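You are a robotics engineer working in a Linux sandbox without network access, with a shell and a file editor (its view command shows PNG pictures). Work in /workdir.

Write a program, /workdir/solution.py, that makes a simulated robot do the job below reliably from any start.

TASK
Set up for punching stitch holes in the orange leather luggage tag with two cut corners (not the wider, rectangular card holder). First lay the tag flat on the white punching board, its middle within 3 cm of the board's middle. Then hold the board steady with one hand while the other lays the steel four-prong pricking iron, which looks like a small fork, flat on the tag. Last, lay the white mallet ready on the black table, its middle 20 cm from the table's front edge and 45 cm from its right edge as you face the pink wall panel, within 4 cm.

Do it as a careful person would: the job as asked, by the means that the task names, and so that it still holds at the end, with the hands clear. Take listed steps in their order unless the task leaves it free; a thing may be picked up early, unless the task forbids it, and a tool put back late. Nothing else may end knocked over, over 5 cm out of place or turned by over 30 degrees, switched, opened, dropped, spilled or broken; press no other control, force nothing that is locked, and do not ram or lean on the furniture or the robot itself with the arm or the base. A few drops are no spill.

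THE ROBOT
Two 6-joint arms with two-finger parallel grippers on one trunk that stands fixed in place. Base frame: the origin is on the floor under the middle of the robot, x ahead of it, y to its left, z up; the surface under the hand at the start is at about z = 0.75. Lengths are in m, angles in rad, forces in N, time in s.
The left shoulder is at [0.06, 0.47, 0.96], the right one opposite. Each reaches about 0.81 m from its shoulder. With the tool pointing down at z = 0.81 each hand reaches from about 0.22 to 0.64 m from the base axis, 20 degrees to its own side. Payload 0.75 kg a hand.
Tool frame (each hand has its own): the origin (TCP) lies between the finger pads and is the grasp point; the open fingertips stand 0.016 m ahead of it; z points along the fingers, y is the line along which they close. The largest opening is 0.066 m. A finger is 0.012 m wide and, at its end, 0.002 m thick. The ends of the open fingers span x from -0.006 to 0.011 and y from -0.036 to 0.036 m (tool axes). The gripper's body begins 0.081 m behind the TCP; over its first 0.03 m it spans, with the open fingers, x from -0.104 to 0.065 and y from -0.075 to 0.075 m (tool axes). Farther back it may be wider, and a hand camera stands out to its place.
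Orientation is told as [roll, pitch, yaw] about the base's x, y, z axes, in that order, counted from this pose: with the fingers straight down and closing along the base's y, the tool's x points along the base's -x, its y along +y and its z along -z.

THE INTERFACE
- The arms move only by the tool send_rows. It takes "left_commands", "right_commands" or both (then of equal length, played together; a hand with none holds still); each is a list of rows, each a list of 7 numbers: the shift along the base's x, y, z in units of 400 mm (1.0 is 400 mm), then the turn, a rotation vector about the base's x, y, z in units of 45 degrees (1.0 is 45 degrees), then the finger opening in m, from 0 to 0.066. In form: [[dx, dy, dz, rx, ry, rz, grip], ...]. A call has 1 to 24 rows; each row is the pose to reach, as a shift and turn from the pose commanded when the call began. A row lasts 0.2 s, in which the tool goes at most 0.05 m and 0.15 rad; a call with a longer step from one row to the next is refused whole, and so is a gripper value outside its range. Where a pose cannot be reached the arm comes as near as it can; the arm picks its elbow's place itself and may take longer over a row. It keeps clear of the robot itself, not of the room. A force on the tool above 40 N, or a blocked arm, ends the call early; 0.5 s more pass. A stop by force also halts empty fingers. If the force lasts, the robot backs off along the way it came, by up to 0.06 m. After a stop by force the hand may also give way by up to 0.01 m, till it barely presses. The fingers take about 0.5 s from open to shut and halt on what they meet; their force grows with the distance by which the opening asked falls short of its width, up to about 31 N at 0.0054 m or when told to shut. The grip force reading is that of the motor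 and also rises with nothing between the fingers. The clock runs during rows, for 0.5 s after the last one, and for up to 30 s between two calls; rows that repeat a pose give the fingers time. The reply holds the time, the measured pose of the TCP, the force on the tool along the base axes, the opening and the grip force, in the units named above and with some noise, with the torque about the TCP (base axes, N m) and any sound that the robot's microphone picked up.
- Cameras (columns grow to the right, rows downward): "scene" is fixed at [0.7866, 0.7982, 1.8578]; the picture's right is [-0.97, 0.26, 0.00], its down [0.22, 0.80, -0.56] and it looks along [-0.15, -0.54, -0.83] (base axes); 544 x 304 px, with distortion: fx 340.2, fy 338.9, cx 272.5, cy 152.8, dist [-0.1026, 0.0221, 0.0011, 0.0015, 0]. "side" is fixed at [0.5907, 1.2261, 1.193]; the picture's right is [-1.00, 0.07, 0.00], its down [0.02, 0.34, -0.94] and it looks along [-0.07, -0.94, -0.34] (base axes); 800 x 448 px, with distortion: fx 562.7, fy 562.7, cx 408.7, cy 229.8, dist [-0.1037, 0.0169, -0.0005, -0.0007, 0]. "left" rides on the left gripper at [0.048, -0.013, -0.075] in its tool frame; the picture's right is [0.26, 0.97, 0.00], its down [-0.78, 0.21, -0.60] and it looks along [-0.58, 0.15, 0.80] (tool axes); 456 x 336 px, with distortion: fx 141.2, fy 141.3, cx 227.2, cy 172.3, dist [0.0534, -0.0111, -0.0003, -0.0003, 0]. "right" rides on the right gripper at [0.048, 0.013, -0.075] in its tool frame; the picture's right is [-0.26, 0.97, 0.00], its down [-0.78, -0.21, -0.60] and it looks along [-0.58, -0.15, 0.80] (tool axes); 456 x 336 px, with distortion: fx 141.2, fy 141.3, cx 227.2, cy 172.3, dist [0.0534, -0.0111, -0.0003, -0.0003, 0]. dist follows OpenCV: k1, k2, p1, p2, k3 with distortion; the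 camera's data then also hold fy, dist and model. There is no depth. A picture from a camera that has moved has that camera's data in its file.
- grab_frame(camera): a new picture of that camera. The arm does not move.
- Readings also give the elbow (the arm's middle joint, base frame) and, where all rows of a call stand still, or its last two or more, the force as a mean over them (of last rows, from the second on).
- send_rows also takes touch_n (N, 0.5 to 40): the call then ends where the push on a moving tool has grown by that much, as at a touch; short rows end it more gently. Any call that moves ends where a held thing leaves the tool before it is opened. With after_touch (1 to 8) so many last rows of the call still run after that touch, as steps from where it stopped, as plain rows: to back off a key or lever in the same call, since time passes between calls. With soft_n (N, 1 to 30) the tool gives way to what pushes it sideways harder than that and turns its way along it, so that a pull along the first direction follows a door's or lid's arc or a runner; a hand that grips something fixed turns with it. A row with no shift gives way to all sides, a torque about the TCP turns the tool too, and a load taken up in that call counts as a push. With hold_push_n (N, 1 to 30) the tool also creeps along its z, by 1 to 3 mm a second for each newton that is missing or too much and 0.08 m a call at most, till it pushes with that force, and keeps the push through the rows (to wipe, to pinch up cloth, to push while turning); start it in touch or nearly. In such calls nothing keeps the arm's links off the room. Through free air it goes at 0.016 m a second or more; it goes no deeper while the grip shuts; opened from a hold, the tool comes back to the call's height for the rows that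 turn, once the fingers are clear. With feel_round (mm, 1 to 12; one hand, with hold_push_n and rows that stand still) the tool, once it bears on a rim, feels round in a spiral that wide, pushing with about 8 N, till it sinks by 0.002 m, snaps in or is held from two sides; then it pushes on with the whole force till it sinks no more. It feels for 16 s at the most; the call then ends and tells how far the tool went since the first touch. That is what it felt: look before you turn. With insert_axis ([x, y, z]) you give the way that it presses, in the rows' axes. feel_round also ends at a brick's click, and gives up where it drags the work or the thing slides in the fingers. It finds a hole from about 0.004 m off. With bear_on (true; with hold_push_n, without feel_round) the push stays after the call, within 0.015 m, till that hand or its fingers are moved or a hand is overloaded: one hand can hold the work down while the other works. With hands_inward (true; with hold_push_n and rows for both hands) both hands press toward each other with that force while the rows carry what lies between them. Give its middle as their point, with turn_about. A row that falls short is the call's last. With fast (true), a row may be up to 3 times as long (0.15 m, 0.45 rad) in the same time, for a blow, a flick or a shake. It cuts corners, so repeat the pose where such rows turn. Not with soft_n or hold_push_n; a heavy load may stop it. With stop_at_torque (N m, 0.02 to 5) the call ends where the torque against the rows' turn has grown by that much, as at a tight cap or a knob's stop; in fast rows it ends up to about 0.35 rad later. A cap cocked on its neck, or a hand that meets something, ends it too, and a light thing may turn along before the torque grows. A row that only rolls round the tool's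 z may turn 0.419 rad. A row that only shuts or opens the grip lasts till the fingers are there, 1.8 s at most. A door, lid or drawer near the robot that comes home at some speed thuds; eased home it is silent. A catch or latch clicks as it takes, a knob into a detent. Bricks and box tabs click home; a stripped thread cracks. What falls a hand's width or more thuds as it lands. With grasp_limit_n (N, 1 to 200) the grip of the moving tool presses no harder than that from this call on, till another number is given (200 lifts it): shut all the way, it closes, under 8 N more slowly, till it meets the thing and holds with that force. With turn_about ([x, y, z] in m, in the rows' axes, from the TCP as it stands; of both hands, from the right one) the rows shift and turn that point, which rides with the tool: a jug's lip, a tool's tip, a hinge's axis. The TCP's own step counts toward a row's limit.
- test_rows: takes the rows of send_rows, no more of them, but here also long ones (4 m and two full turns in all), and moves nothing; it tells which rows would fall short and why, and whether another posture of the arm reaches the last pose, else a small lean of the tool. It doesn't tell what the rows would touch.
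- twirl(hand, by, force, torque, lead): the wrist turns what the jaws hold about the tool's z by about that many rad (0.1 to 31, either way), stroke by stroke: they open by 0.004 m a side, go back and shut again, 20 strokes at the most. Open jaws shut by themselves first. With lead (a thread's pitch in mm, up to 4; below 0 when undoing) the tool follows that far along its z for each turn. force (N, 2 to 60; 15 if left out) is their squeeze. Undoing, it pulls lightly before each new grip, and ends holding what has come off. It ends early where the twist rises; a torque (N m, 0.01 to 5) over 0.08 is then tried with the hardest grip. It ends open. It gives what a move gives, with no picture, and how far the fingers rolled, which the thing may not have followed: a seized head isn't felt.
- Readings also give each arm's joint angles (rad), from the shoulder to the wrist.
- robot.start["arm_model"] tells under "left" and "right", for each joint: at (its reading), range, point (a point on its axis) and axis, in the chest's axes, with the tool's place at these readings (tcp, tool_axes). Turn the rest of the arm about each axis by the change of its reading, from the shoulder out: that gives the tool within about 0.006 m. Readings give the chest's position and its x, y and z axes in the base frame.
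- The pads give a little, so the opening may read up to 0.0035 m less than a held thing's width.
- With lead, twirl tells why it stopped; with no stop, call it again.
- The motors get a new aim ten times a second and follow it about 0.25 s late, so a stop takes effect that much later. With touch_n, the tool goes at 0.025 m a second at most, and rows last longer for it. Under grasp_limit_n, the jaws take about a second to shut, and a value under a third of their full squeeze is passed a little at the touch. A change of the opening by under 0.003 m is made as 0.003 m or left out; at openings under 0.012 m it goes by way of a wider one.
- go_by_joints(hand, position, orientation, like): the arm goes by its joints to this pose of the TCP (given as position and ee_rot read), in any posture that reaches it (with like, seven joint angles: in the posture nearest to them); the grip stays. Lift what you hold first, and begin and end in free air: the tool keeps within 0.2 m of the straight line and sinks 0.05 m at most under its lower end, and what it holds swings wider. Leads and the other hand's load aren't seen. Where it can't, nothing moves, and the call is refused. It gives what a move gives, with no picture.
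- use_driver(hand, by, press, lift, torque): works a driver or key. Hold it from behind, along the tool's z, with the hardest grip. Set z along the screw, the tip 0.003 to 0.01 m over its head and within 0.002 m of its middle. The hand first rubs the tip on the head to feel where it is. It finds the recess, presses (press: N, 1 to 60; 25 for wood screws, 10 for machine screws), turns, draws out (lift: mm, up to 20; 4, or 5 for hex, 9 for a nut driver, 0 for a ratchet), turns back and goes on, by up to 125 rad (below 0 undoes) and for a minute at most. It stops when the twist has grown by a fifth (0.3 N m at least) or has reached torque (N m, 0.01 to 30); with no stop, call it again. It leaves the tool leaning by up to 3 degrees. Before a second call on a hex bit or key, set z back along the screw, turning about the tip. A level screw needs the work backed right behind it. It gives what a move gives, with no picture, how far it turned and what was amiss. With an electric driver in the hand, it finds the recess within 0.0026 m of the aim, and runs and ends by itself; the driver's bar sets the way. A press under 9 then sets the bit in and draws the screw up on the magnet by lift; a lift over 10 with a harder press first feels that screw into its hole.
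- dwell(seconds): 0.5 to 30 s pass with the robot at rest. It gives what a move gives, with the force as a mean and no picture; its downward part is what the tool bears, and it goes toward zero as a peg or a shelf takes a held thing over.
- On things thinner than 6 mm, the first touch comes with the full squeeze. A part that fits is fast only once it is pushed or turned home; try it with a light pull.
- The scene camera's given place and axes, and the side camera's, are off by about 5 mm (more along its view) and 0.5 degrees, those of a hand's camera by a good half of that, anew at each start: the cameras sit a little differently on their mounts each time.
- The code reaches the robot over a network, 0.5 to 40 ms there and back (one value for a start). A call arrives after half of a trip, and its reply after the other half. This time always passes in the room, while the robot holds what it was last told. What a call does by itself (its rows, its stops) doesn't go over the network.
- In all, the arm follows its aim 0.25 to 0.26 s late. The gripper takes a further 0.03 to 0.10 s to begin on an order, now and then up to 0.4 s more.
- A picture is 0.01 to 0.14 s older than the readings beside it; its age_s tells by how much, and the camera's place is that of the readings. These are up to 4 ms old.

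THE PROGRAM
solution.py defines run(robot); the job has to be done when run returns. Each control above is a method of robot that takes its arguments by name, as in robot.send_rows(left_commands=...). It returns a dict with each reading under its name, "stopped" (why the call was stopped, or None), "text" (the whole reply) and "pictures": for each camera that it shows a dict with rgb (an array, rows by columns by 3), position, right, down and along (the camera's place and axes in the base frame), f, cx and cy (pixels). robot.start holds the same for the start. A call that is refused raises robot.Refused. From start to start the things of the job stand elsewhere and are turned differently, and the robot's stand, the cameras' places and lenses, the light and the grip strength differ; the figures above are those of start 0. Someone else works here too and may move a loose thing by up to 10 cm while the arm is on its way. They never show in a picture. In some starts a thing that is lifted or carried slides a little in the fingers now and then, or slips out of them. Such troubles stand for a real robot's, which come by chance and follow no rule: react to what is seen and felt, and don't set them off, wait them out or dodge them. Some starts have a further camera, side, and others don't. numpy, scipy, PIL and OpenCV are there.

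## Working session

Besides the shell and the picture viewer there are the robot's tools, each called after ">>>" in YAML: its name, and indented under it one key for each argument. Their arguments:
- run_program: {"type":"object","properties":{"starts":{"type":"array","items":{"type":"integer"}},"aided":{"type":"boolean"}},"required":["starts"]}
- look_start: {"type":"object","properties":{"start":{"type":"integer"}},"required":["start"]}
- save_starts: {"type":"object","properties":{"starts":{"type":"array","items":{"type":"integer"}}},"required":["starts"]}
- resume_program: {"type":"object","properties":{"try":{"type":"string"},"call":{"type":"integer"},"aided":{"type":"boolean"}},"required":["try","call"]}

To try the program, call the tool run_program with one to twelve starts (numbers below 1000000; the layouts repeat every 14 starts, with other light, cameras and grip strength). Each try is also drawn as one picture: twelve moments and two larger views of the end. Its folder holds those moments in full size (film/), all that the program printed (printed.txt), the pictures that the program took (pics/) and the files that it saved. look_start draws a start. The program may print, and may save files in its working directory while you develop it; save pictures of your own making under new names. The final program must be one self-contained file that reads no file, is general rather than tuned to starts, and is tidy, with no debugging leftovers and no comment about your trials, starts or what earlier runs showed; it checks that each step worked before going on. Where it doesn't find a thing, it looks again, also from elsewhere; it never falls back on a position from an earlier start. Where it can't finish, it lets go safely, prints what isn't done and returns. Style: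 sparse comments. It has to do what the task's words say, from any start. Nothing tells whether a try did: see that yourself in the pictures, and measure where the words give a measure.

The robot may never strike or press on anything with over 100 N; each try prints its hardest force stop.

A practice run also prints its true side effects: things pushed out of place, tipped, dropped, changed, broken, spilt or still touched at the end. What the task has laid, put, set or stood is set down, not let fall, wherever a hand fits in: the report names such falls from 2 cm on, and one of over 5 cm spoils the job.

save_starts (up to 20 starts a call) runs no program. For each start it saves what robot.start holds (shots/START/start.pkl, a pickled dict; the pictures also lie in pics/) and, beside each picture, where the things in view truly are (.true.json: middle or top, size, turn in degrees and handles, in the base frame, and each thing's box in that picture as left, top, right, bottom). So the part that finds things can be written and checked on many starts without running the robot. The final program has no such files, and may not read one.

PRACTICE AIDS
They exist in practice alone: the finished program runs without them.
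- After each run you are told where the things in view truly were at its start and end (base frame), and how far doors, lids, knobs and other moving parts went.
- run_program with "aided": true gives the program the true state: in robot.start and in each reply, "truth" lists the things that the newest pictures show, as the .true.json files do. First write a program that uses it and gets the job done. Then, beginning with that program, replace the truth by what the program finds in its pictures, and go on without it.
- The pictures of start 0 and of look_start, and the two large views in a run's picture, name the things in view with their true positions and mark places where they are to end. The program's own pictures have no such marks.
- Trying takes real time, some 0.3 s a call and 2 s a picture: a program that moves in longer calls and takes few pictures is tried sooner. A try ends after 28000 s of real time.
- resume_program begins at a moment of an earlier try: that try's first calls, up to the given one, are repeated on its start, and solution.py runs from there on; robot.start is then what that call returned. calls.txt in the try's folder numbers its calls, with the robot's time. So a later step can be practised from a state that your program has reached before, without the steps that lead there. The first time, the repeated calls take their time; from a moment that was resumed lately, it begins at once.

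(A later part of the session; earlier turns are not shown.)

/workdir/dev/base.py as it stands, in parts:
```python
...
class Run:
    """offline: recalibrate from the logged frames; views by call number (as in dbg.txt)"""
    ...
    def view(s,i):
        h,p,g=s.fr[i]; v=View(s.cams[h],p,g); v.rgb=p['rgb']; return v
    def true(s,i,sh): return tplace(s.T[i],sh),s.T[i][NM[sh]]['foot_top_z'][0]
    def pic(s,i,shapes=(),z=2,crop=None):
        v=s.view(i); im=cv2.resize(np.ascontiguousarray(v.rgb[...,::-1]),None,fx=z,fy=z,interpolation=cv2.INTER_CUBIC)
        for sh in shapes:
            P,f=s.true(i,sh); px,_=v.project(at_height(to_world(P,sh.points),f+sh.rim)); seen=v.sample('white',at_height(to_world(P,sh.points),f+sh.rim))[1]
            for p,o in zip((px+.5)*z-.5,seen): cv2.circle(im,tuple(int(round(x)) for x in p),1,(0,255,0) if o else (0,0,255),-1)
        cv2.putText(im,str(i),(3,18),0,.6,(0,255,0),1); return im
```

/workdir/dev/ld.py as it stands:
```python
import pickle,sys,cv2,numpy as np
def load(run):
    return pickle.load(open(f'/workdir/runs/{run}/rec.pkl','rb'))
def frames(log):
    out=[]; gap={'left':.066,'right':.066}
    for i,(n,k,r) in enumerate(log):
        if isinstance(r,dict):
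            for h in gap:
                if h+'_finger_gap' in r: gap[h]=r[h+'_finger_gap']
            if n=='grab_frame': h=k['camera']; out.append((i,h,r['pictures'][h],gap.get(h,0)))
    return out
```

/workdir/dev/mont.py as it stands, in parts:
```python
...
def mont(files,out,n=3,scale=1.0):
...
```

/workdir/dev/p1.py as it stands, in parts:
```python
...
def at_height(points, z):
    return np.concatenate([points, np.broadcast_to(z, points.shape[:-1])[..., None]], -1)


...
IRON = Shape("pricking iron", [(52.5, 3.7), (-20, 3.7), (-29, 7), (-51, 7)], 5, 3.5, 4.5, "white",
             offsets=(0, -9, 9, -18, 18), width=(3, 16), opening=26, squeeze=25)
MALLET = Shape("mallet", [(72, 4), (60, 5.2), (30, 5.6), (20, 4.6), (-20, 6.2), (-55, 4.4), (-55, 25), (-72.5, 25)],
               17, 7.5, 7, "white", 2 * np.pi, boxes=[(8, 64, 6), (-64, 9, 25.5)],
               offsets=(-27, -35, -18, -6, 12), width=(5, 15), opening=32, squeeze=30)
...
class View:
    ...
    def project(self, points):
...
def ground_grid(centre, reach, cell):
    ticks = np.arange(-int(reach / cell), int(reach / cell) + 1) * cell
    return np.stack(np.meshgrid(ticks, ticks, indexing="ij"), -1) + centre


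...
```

>>> run_program:
  starts: [1,3,5]
  aided: true

```text
start 1: the program ran to its end; ended at 309 s after 205 calls; force stops 0; side effects: luggage tag doesn't lie flat; picture: runs/009_start1/film.png
truly, at the start (base frame, m): leather luggage tag middle [0.284, -0.183, 0.751], turned 0.0 degrees; punching board top [0.417, 0.012, 0.761], turned 85.0 degrees; punching board middle [0.417, 0.012, 0.756], turned 175.0 degrees; four-prong pricking iron middle [0.377, 0.138, 0.752], turned 2.0 degrees; mallet middle [0.261, 0.245, 0.757], turned 168.0 degrees; black work table top [0.61, 0.008, 0.75], turned -90.0 degrees; tape backing scrap middle [0.638, -0.101, 0.75], its own corners [[0.621, -0.1, 0.75], [0.623, -0.108, 0.75], [0.652, -0.103, 0.75], [0.65, -0.096, 0.75]], 100% lying open; pencil middle [0.674, -0.088, 0.754], turned -176.0 degrees; metal bowl middle [0.67, -0.368, 0.771], turned -90.0 degrees; thread reel middle [0.735, -0.143, 0.765], turned -115.0 degrees; leather card holder middle [0.656, 0.117, 0.751], turned -69.0 degrees; clear ruler middle [0.65, 0.212, 0.752], turned 151.0 degrees; long leather sliver middle [0.809, -0.248, 0.751], its own corners [[0.774, -0.271, 0.751], [0.778, -0.277, 0.751], [0.817, -0.251, 0.752], [0.84, -0.219, 0.752]], 100% lying open; smudged leather panel middle [0.811, -0.135, 0.751], its own corners [[0.771, -0.093, 0.751], [0.788, -0.193, 0.751], [0.846, -0.175, 0.751], [0.837, -0.078, 0.751]], 100% lying open; long leather tab middle [0.819, -0.187, 0.752], its own corners [[0.83, -0.122, 0.753], [0.764, -0.223, 0.751], [0.805, -0.251, 0.751], [0.87, -0.152, 0.753]], 100% lying open
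truly, at the end (base frame, m): leather luggage tag middle [0.389, -0.071, 0.76], turned -5.0 degrees; punching board top [0.417, 0.012, 0.761], turned 85.0 degrees; punching board middle [0.417, 0.012, 0.756], turned 175.0 degrees; four-prong pricking iron middle [0.412, 0.119, 0.752], turned 1.0 degrees; mallet middle [0.311, 0.215, 0.757], turned 168.0 degrees; black work table top [0.61, 0.008, 0.75], turned -90.0 degrees; double-sided tape roll middle [0.591, 0.456, 0.758], turned -90.0 degrees; lining cloth middle [0.652, 0.344, 0.756], its own corners [[0.49, 0.526, 0.75], [0.461, 0.37, 0.75], [0.722, 0.162, 0.751], [0.818, 0.365, 0.756]], 100% lying open; metal bowl middle [0.67, -0.368, 0.771], turned -90.0 degrees; clear ruler middle [0.65, 0.212, 0.752], turned 151.0 degrees
Not done: the tag does not lie in the middle of the board; the pricking iron has not been laid on the tag with the board held steady; the mallet has not been laid at its place on the table.

start 3: the program ran to its end; ended at 306 s after 211 calls; force stops 1, the hardest at 57 N; side effects: luggage tag doesn't lie flat; picture: runs/009_start3/film.png
truly, at the start (base frame, m): leather luggage tag middle [0.291, -0.188, 0.751], turned 0.0 degrees; punching board top [0.312, 0.074, 0.761], turned -100.0 degrees; punching board middle [0.312, 0.074, 0.756], turned -10.0 degrees; four-prong pricking iron middle [0.306, 0.254, 0.752], turned -45.0 degrees; mallet middle [0.359, 0.458, 0.757], turned 40.0 degrees; black work table top [0.61, 0.058, 0.75], turned -90.0 degrees; clear ruler middle [0.65, 0.262, 0.752], turned 151.0 degrees; lining cloth middle [0.652, 0.394, 0.756], its own corners [[0.49, 0.576, 0.75], [0.461, 0.42, 0.75], [0.722, 0.212, 0.751],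 [0.817, 0.415, 0.756]], 100% lying open; leather card holder middle [0.656, 0.168, 0.751], turned -69.0 degrees; double-sided tape roll middle [0.591, 0.506, 0.758], turned -90.0 degrees; pencil middle [0.674, -0.038, 0.754], turned -176.0 degrees
truly, at the end (base frame, m): leather luggage tag middle [0.327, -0.022, 0.759], turned 23.0 degrees; punching board top [0.314, 0.078, 0.761], turned -98.0 degrees; punching board middle [0.314, 0.078, 0.756], turned -8.0 degrees; four-prong pricking iron middle [0.377, 0.189, 0.752], turned 1.0 degrees; mallet middle [0.386, 0.458, 0.757], turned 40.0 degrees; black work table top [0.61, 0.058, 0.75], turned -90.0 degrees; double-sided tape roll middle [0.591, 0.506, 0.758], turned -90.0 degrees; lining cloth middle [0.652, 0.394, 0.756], its own corners [[0.49, 0.576, 0.75], [0.461, 0.42, 0.75], [0.722, 0.212, 0.751], [0.817, 0.415, 0.756]], 100% lying open; clear ruler middle [0.65, 0.262, 0.752], turned 151.0 degrees; metal bowl middle [0.67, -0.318, 0.771], turned -90.0 degrees
Not done: the tag does not lie in the middle of the board; the pricking iron has not been laid on the tag with the board held steady; the mallet has not been laid at its place on the table.

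start 5: the program ran to its end; ended at 293 s after 188 calls; force stops 0; side effects: luggage tag doesn't lie flat; picture: runs/009_start5/film.png
truly, at the start (base frame, m): leather luggage tag middle [0.273, -0.334, 0.751], turned 0.0 degrees; punching board top [0.348, -0.042, 0.761], turned -90.0 degrees; punching board middle [0.348, -0.042, 0.756], turned 0.0 degrees; four-prong pricking iron middle [0.308, 0.107, 0.752], turned 27.0 degrees; mallet middle [0.555, 0.101, 0.757], turned -23.0 degrees; black work table top [0.66, -0.042, 0.75], turned -90.0 degrees; metal bowl middle [0.72, -0.418, 0.771], turned -90.0 degrees; pencil middle [0.724, -0.138, 0.754], turned -176.0 degrees; thread reel middle [0.785, -0.193, 0.765], turned -115.0 degrees; leather card holder middle [0.706, 0.067, 0.751], turned -69.0 degrees; clear ruler middle [0.7, 0.162, 0.752], turned 151.0 degrees
truly, at the end (base frame, m): leather luggage tag middle [0.351, -0.151, 0.758], turned 38.0 degrees; punching board top [0.348, -0.041, 0.761], turned -90.0 degrees; punching board middle [0.348, -0.041, 0.756], turned 0.0 degrees; four-prong pricking iron middle [0.351, 0.071, 0.752], turned 0.0 degrees; mallet middle [0.568, 0.124, 0.757], turned -23.0 degrees; black work table top [0.66, -0.042, 0.75], turned -90.0 degrees; double-sided tape roll middle [0.641, 0.406, 0.758], turned -90.0 degrees; metal bowl middle [0.72, -0.418, 0.771], turned -90.0 degrees; lining cloth middle [0.702, 0.294, 0.756], its own corners [[0.54, 0.476, 0.75], [0.511, 0.32, 0.75], [0.772, 0.112, 0.751], [0.868, 0.315, 0.756]], 100% lying open
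Not done: the tag does not lie in the middle of the board; the pricking iron has not been laid on the tag with the board held steady; the mallet has not been laid at its place on the table.
```

```bash
cd /workdir; for s in 1 3; do echo == $s; awk '$1>36' runs/009_start$s/dbg.txt | grep -E 'EXP|STOPPED|DRAG|pressed|dragged|would|drag\?|TRUE|again|NONE|pinch' | cut -c1-150 | sed 's/(the readings.*//' ; done
```

```text
== 1
 46  73.0 DRAG tag right [ 0.281 -0.185  0.768  0.     0.     4.712] [0.03 0.   0.   0.   0.   0.  ] 0.0009
 47  74.3 pressed [0.856 0.354 0.895] [ 0.6  2.  11. ]
 48  76.8 dragged [-3.112 -0.363  0.881] [-10.6  -7.4   9. ]
 51  80.0 TRUE leather lu [ 0.311 -0.183  0.751  0.     0.   ]
 52  80.0 EXP pricking iron 0.1505
 64  95.7 DRAG pricking iron left [0.376 0.136 0.769 0.    0.    1.571] [0.03 0.   0.   0.   0.   0.  ] 0.0006
 65  97.0 pressed [-0.594  0.217  0.567] [-3.8  5.5 10.3]
 66  99.5 dragged [-4.35  -3.095  0.488] [-14.6  11.3  10.4]
 69 102.9 TRUE four-prong [0.404 0.135 0.752 2.    0.   ]
 70 102.9 EXP mallet 0.5079
 77 113.6 TRUE mallet [  0.311   0.215   0.757 168.      2.   ]
 77 113.6 spot mallet NONE
 94 137.8 pinch tag 0.0013 0.0490
101 147.6 TRUE leather lu [ 0.383 -0.076  0.759 -7.    17.   ]
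101 147.6 EXP straddle tag 0
101 147.6 drag? inf 0.6286
101 147.6 would Drag
105 158.9 spot tag NONE
107 160.8 drag? inf 0.6415
123 181.1 DRAG tag right [ 0.362 -0.093  0.774  0.     0.     1.571] [-0.035 -0.035  0.     0.     0.     0.   ] -0.0074
124 182.3 pressed [-1.004 -0.452 -7.472] [-3.  -4.3 11.2]
125 185.9 dragged [ 7.742  9.809 -7.256] [14.6 17.7  7.4]
128 189.3 TRUE leather lu [ 0.389 -0.069  0.761 -6.    21.   ]
128 189.3 spot tag NONE
131 193.4 drag? inf 1.0207
136 200.7 spot tag NONE
140 208.3 drag? inf 1.0410
145 215.8 spot tag NONE
149 223.9 EXP straddle tag 1
149 223.9 drag? inf 0.8087
149 223.9 would Drag
151 229.4 spot tag NONE
153 233.1 drag? 3.6793 0.6649
167 252.5 DRAG pricking iron left [0.404 0.133 0.769 0.    0.    1.571] [0.03 0.   0.   0.   0.   0.  ] 0.0005
168 253.8 pressed [0.13  0.43  0.526] [ 1.2 -1.5 12.4]
169 256.3 dragged [-4.653 -2.24   0.649] [-14.   10.8   9.1]
172 259.7 TRUE four-prong [0.431 0.133 0.752 2.    0.   ]
186 278.8 pinch pricking iron -0.0004 0.0054
193 287.8 TRUE leather lu [ 0.389 -0.071  0.76  -5.    20.   ]
193 287.8 TRUE four-prong [  0.412   0.119   0.752   1.    180.   ]
193 287.8 EXP straddle pricking iron 0
200 300.0 spot pricking iron NONE
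== 3
 37  61.9 EXP tag 0.1501
 48  81.7 DRAG tag right [ 0.294 -0.187  0.768  0.     0.     1.571] [0.03 0.   0.   0.   0.   0.  ] 0.0005
 49  83.0 pressed [ 0.387 -0.952  0.56 ] [1.2 1.2 9.1]
 50  85.5 dragged [-3.725 -0.723  0.766] [-12.8  -8.6   8.5]
 53  88.7 TRUE leather lu [ 0.319 -0.189  0.751  0.     0.   ]
 54  88.7 EXP pricking iron 0.1832
 65 105.0 DRAG pricking iron left [0.307 0.253 0.769 0.    0.    4.189] [0.03 0.   0.   0.   0.   0.  ] 0.0035
 66 106.3 pressed [1.882 0.244 3.475] [-0.7 -0.4 11.3]
 67 108.8 dragged [-2.648 -0.595  3.343] [-12.7   7.6  12.1]
 70 112.0 TRUE four-prong [  0.333   0.253   0.752 -45.      0.   ]
 71 112.0 EXP mallet 0.1872
 82 123.7 DRAG mallet left [0.355 0.461 0.773 0.    0.    5.236] [0.03 0.   0.   0.   0.   0.  ] 0.0049
 83 125.0 pressed [1.555 0.702 5.086] [-2.6 -1.5 11.1]
 84 127.5 dragged [-4.472  0.508  5.509] [-14.   -0.2   9.6]
 87 130.7 TRUE mallet [ 0.386  0.458  0.757 40.     2.   ]
100 143.9 pinch tag 0.0004 0.0488
107 154.7 TRUE leather lu [  0.327  -0.022   0.759 -12.     16.   ]
107 154.7 EXP straddle tag 0
107 154.7 drag? inf 0.3366
107 154.7 would Drag
113 164.6 spot tag NONE
117 173.5 drag? inf 0.5240
122 181.9 spot tag NONE
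127 191.6 drag? inf 0.7083
139 203.6 DRAG tag right [ 0.325 -0.037  0.774  0.     0.233  4.712] [ 0.019 -0.046  0.     0.     0.     0.   ] -0.0012
140 204.9 pressed [ 0.082  1.125 -1.285] [-0.6 -1.6 10.4]
141 207.7 STOPPED right stopped in row 12 (right hand): the force on the tool passed its limit at 57 N 
141 207.7 dragged [-8.75  19.093 -4.651] [-3.6 -6.3 -0.1]
144 211.2 TRUE leather lu [ 0.327 -0.039  0.751 27.     0.   ]
144 211.2 TRUE punching b [ 0.314  0.078  0.756 -8.     0.   ]
156 224.2 pinch tag -0.0001 0.0492
163 233.3 TRUE leather lu [ 0.327 -0.022  0.759 23.    10.   ]
163 233.3 EXP straddle tag 1
163 233.3 drag? inf 0.3362
163 233.3 would Drag
169 243.1 spot tag NONE
186 271.6 pinch pricking iron 0.0023 0.0056
193 282.1 TRUE four-prong [ 0.36   0.169  0.752 -1.     0.   ]
193 282.1 EXP straddle pricking iron 0
204 294.9 DRAG pricking iron left [0.359 0.171 0.769 0.    0.    4.712] [0.011 0.028 0.    0.    0.    0.   ] 0.0040
205 296.2 pressed [ 1.152 -1.08   4.113] [-8.   7.9 10.7]
206 298.7 dragged [  2.035 -12.048   4.065] [  6.9 -14.9  10.9]
209 302.1 TRUE four-prong [0.377 0.189 0.752 1.    0.   ]
```

```bash
cd /workdir; awk '$1>=127 && $1<=145' runs/009_start3/dbg.txt | cut -c1-170; cat > /tmp/t.py <<'E'
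exec(open('/workdir/dev/base.py').read())
R=Run('009_start3'); ids=[i for i in R.fr if 107<=i<=145]; print(ids)
ims=[R.pic(i,[],z=1) for i in ids[-6:]]
R=Run('009_start1'); ids=[i for i in R.fr if 100<=i<=130]; print(ids)
ims+=[R.pic(i,[],z=1) for i in ids[-6:]]
mont.mont(ims,'/tmp/m.png',4,1)
E
python3 /tmp/t.py
```

```text
127 191.6 spot tag right [ 0.328 -0.021  6.084] floor 0.7557/0.7557 score 0.78 sup 1.00 vis 1.00 grain 1.6
127 191.6 direct tag inf
127 191.6 drag? inf 0.7083
130 195.4 spot tag right [ 0.328 -0.02   6.093] floor 0.7557/0.7557 score 0.76 sup 1.00 vis 0.96 grain 1.1
132 197.0 spot tag right [ 0.328 -0.02   6.104] floor 0.7557/0.7557 score 0.74 sup 1.00 vis 0.89 grain 0.9
135 199.9   before touch right [ 0.068  0.235  8.83  -0.59  -2.51  -1.287]
136 201.4   press [-0.414  0.524 -0.499] 0.0011 [2.8 2.8 5.7]
137 202.2   press [-0.22   0.631 -0.993] 1.5068 [1.1 1.  9.2]
138 202.9   press [-0.019  1.125 -1.084] 3.4158 [2.4 2.2 9.9]
139 203.6   eased [-0.018  1.125 -1.185] [-0.2  0.1  8. ]
139 203.6 DRAG tag right [ 0.325 -0.037  0.774  0.     0.233  4.712] [ 0.019 -0.046  0.     0.     0.     0.   ] -0.0012
140 204.9 pressed [ 0.082  1.125 -1.285] [-0.6 -1.6 10.4]
141 207.7 STOPPED right stopped in row 12 (right hand): the force on the tool passed its limit at 57 N (the readings are from after the stop); the commanded pose is now t
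141 207.7 dragged [-8.75  19.093 -4.651] [-3.6 -6.3 -0.1]
144 211.2 TRUE leather lu [ 0.327 -0.039  0.751 27.     0.   ]
144 211.2 TRUE punching b [ 0.314  0.078  0.756 -8.     0.   ]
144 211.2 spot tag right [ 0.329 -0.037  0.475] floor 0.7557/0.7557 score 0.76 sup 1.00 vis 1.00 grain 1.1
145 211.2 has_moved board [0.003 0.005 0.027]
145 211.2 direct tag 0.2781
[107, 110, 113, 117, 120, 122, 127, 130, 132, 144, 145]
[101, 105, 107, 111, 113, 128, 130]
```

View /tmp/m.png

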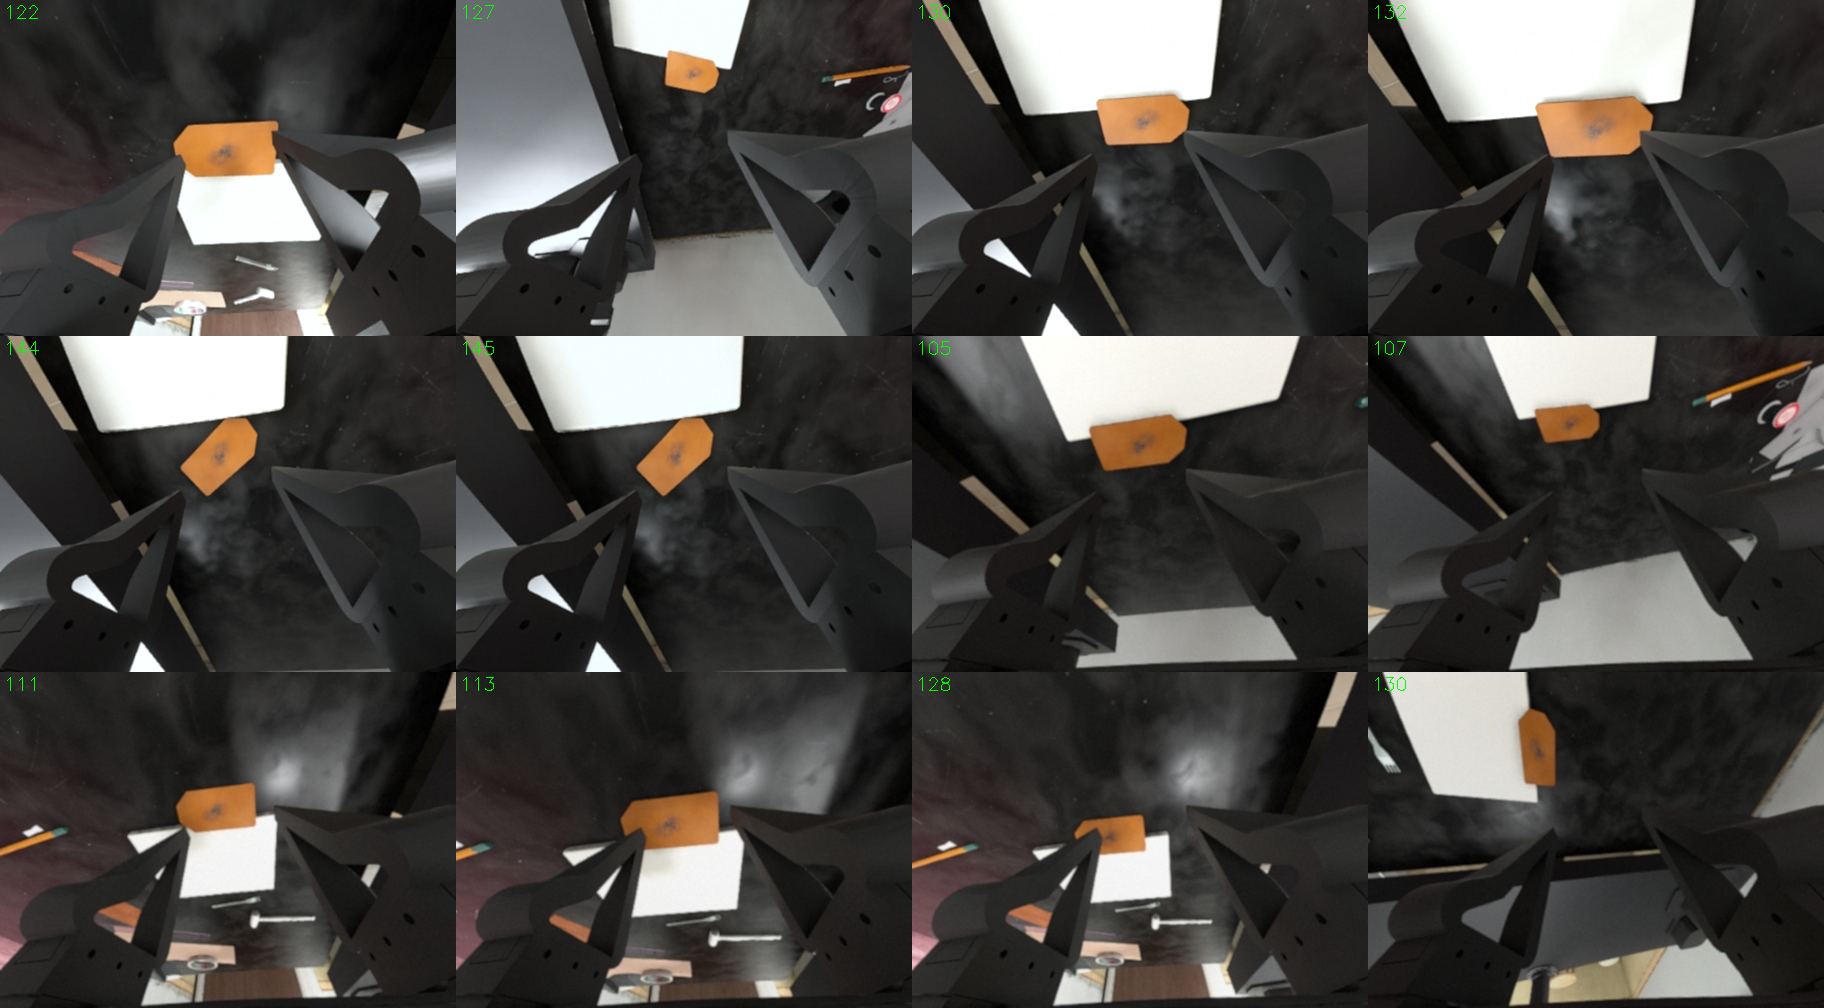

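```bash
cd /workdir; cat > /tmp/t.py <<'E'
exec(open('/workdir/dev/base.py').read())
ims=[]
for s,first in ((8,105),(9,92),(10,122),(11,107)):
    R=Run('007_start%d'%s); ids=[i for i in R.fr if i>first]
    sel=ids[:2]+ids[-10:-8]+ids[-7::3][:2]
    for i in sel:
        v=R.view(i); sh=IRON if i in ids[:2] or i==sel[-2] else MALLET
        P,f=R.true(i,sh); g=ground_grid(P[:2],.09,.0007); pts=at_height(g,f+sh.rim)
        px,_=v.project(pts); im=cv2.remap(np.ascontiguousarray(v.rgb[...,::-1]),px[...,0].astype('f4'),px[...,1].astype('f4'),cv2.INTER_CUBIC)
        cv2.putText(im,'%d:%d'%(s,i),(3,14),0,.5,(0,200,0),1); ims.append(im)
mont.mont(ims,'/tmp/m.png',6,1)
E
python3 /tmp/t.py
```

```text
(no output)
```

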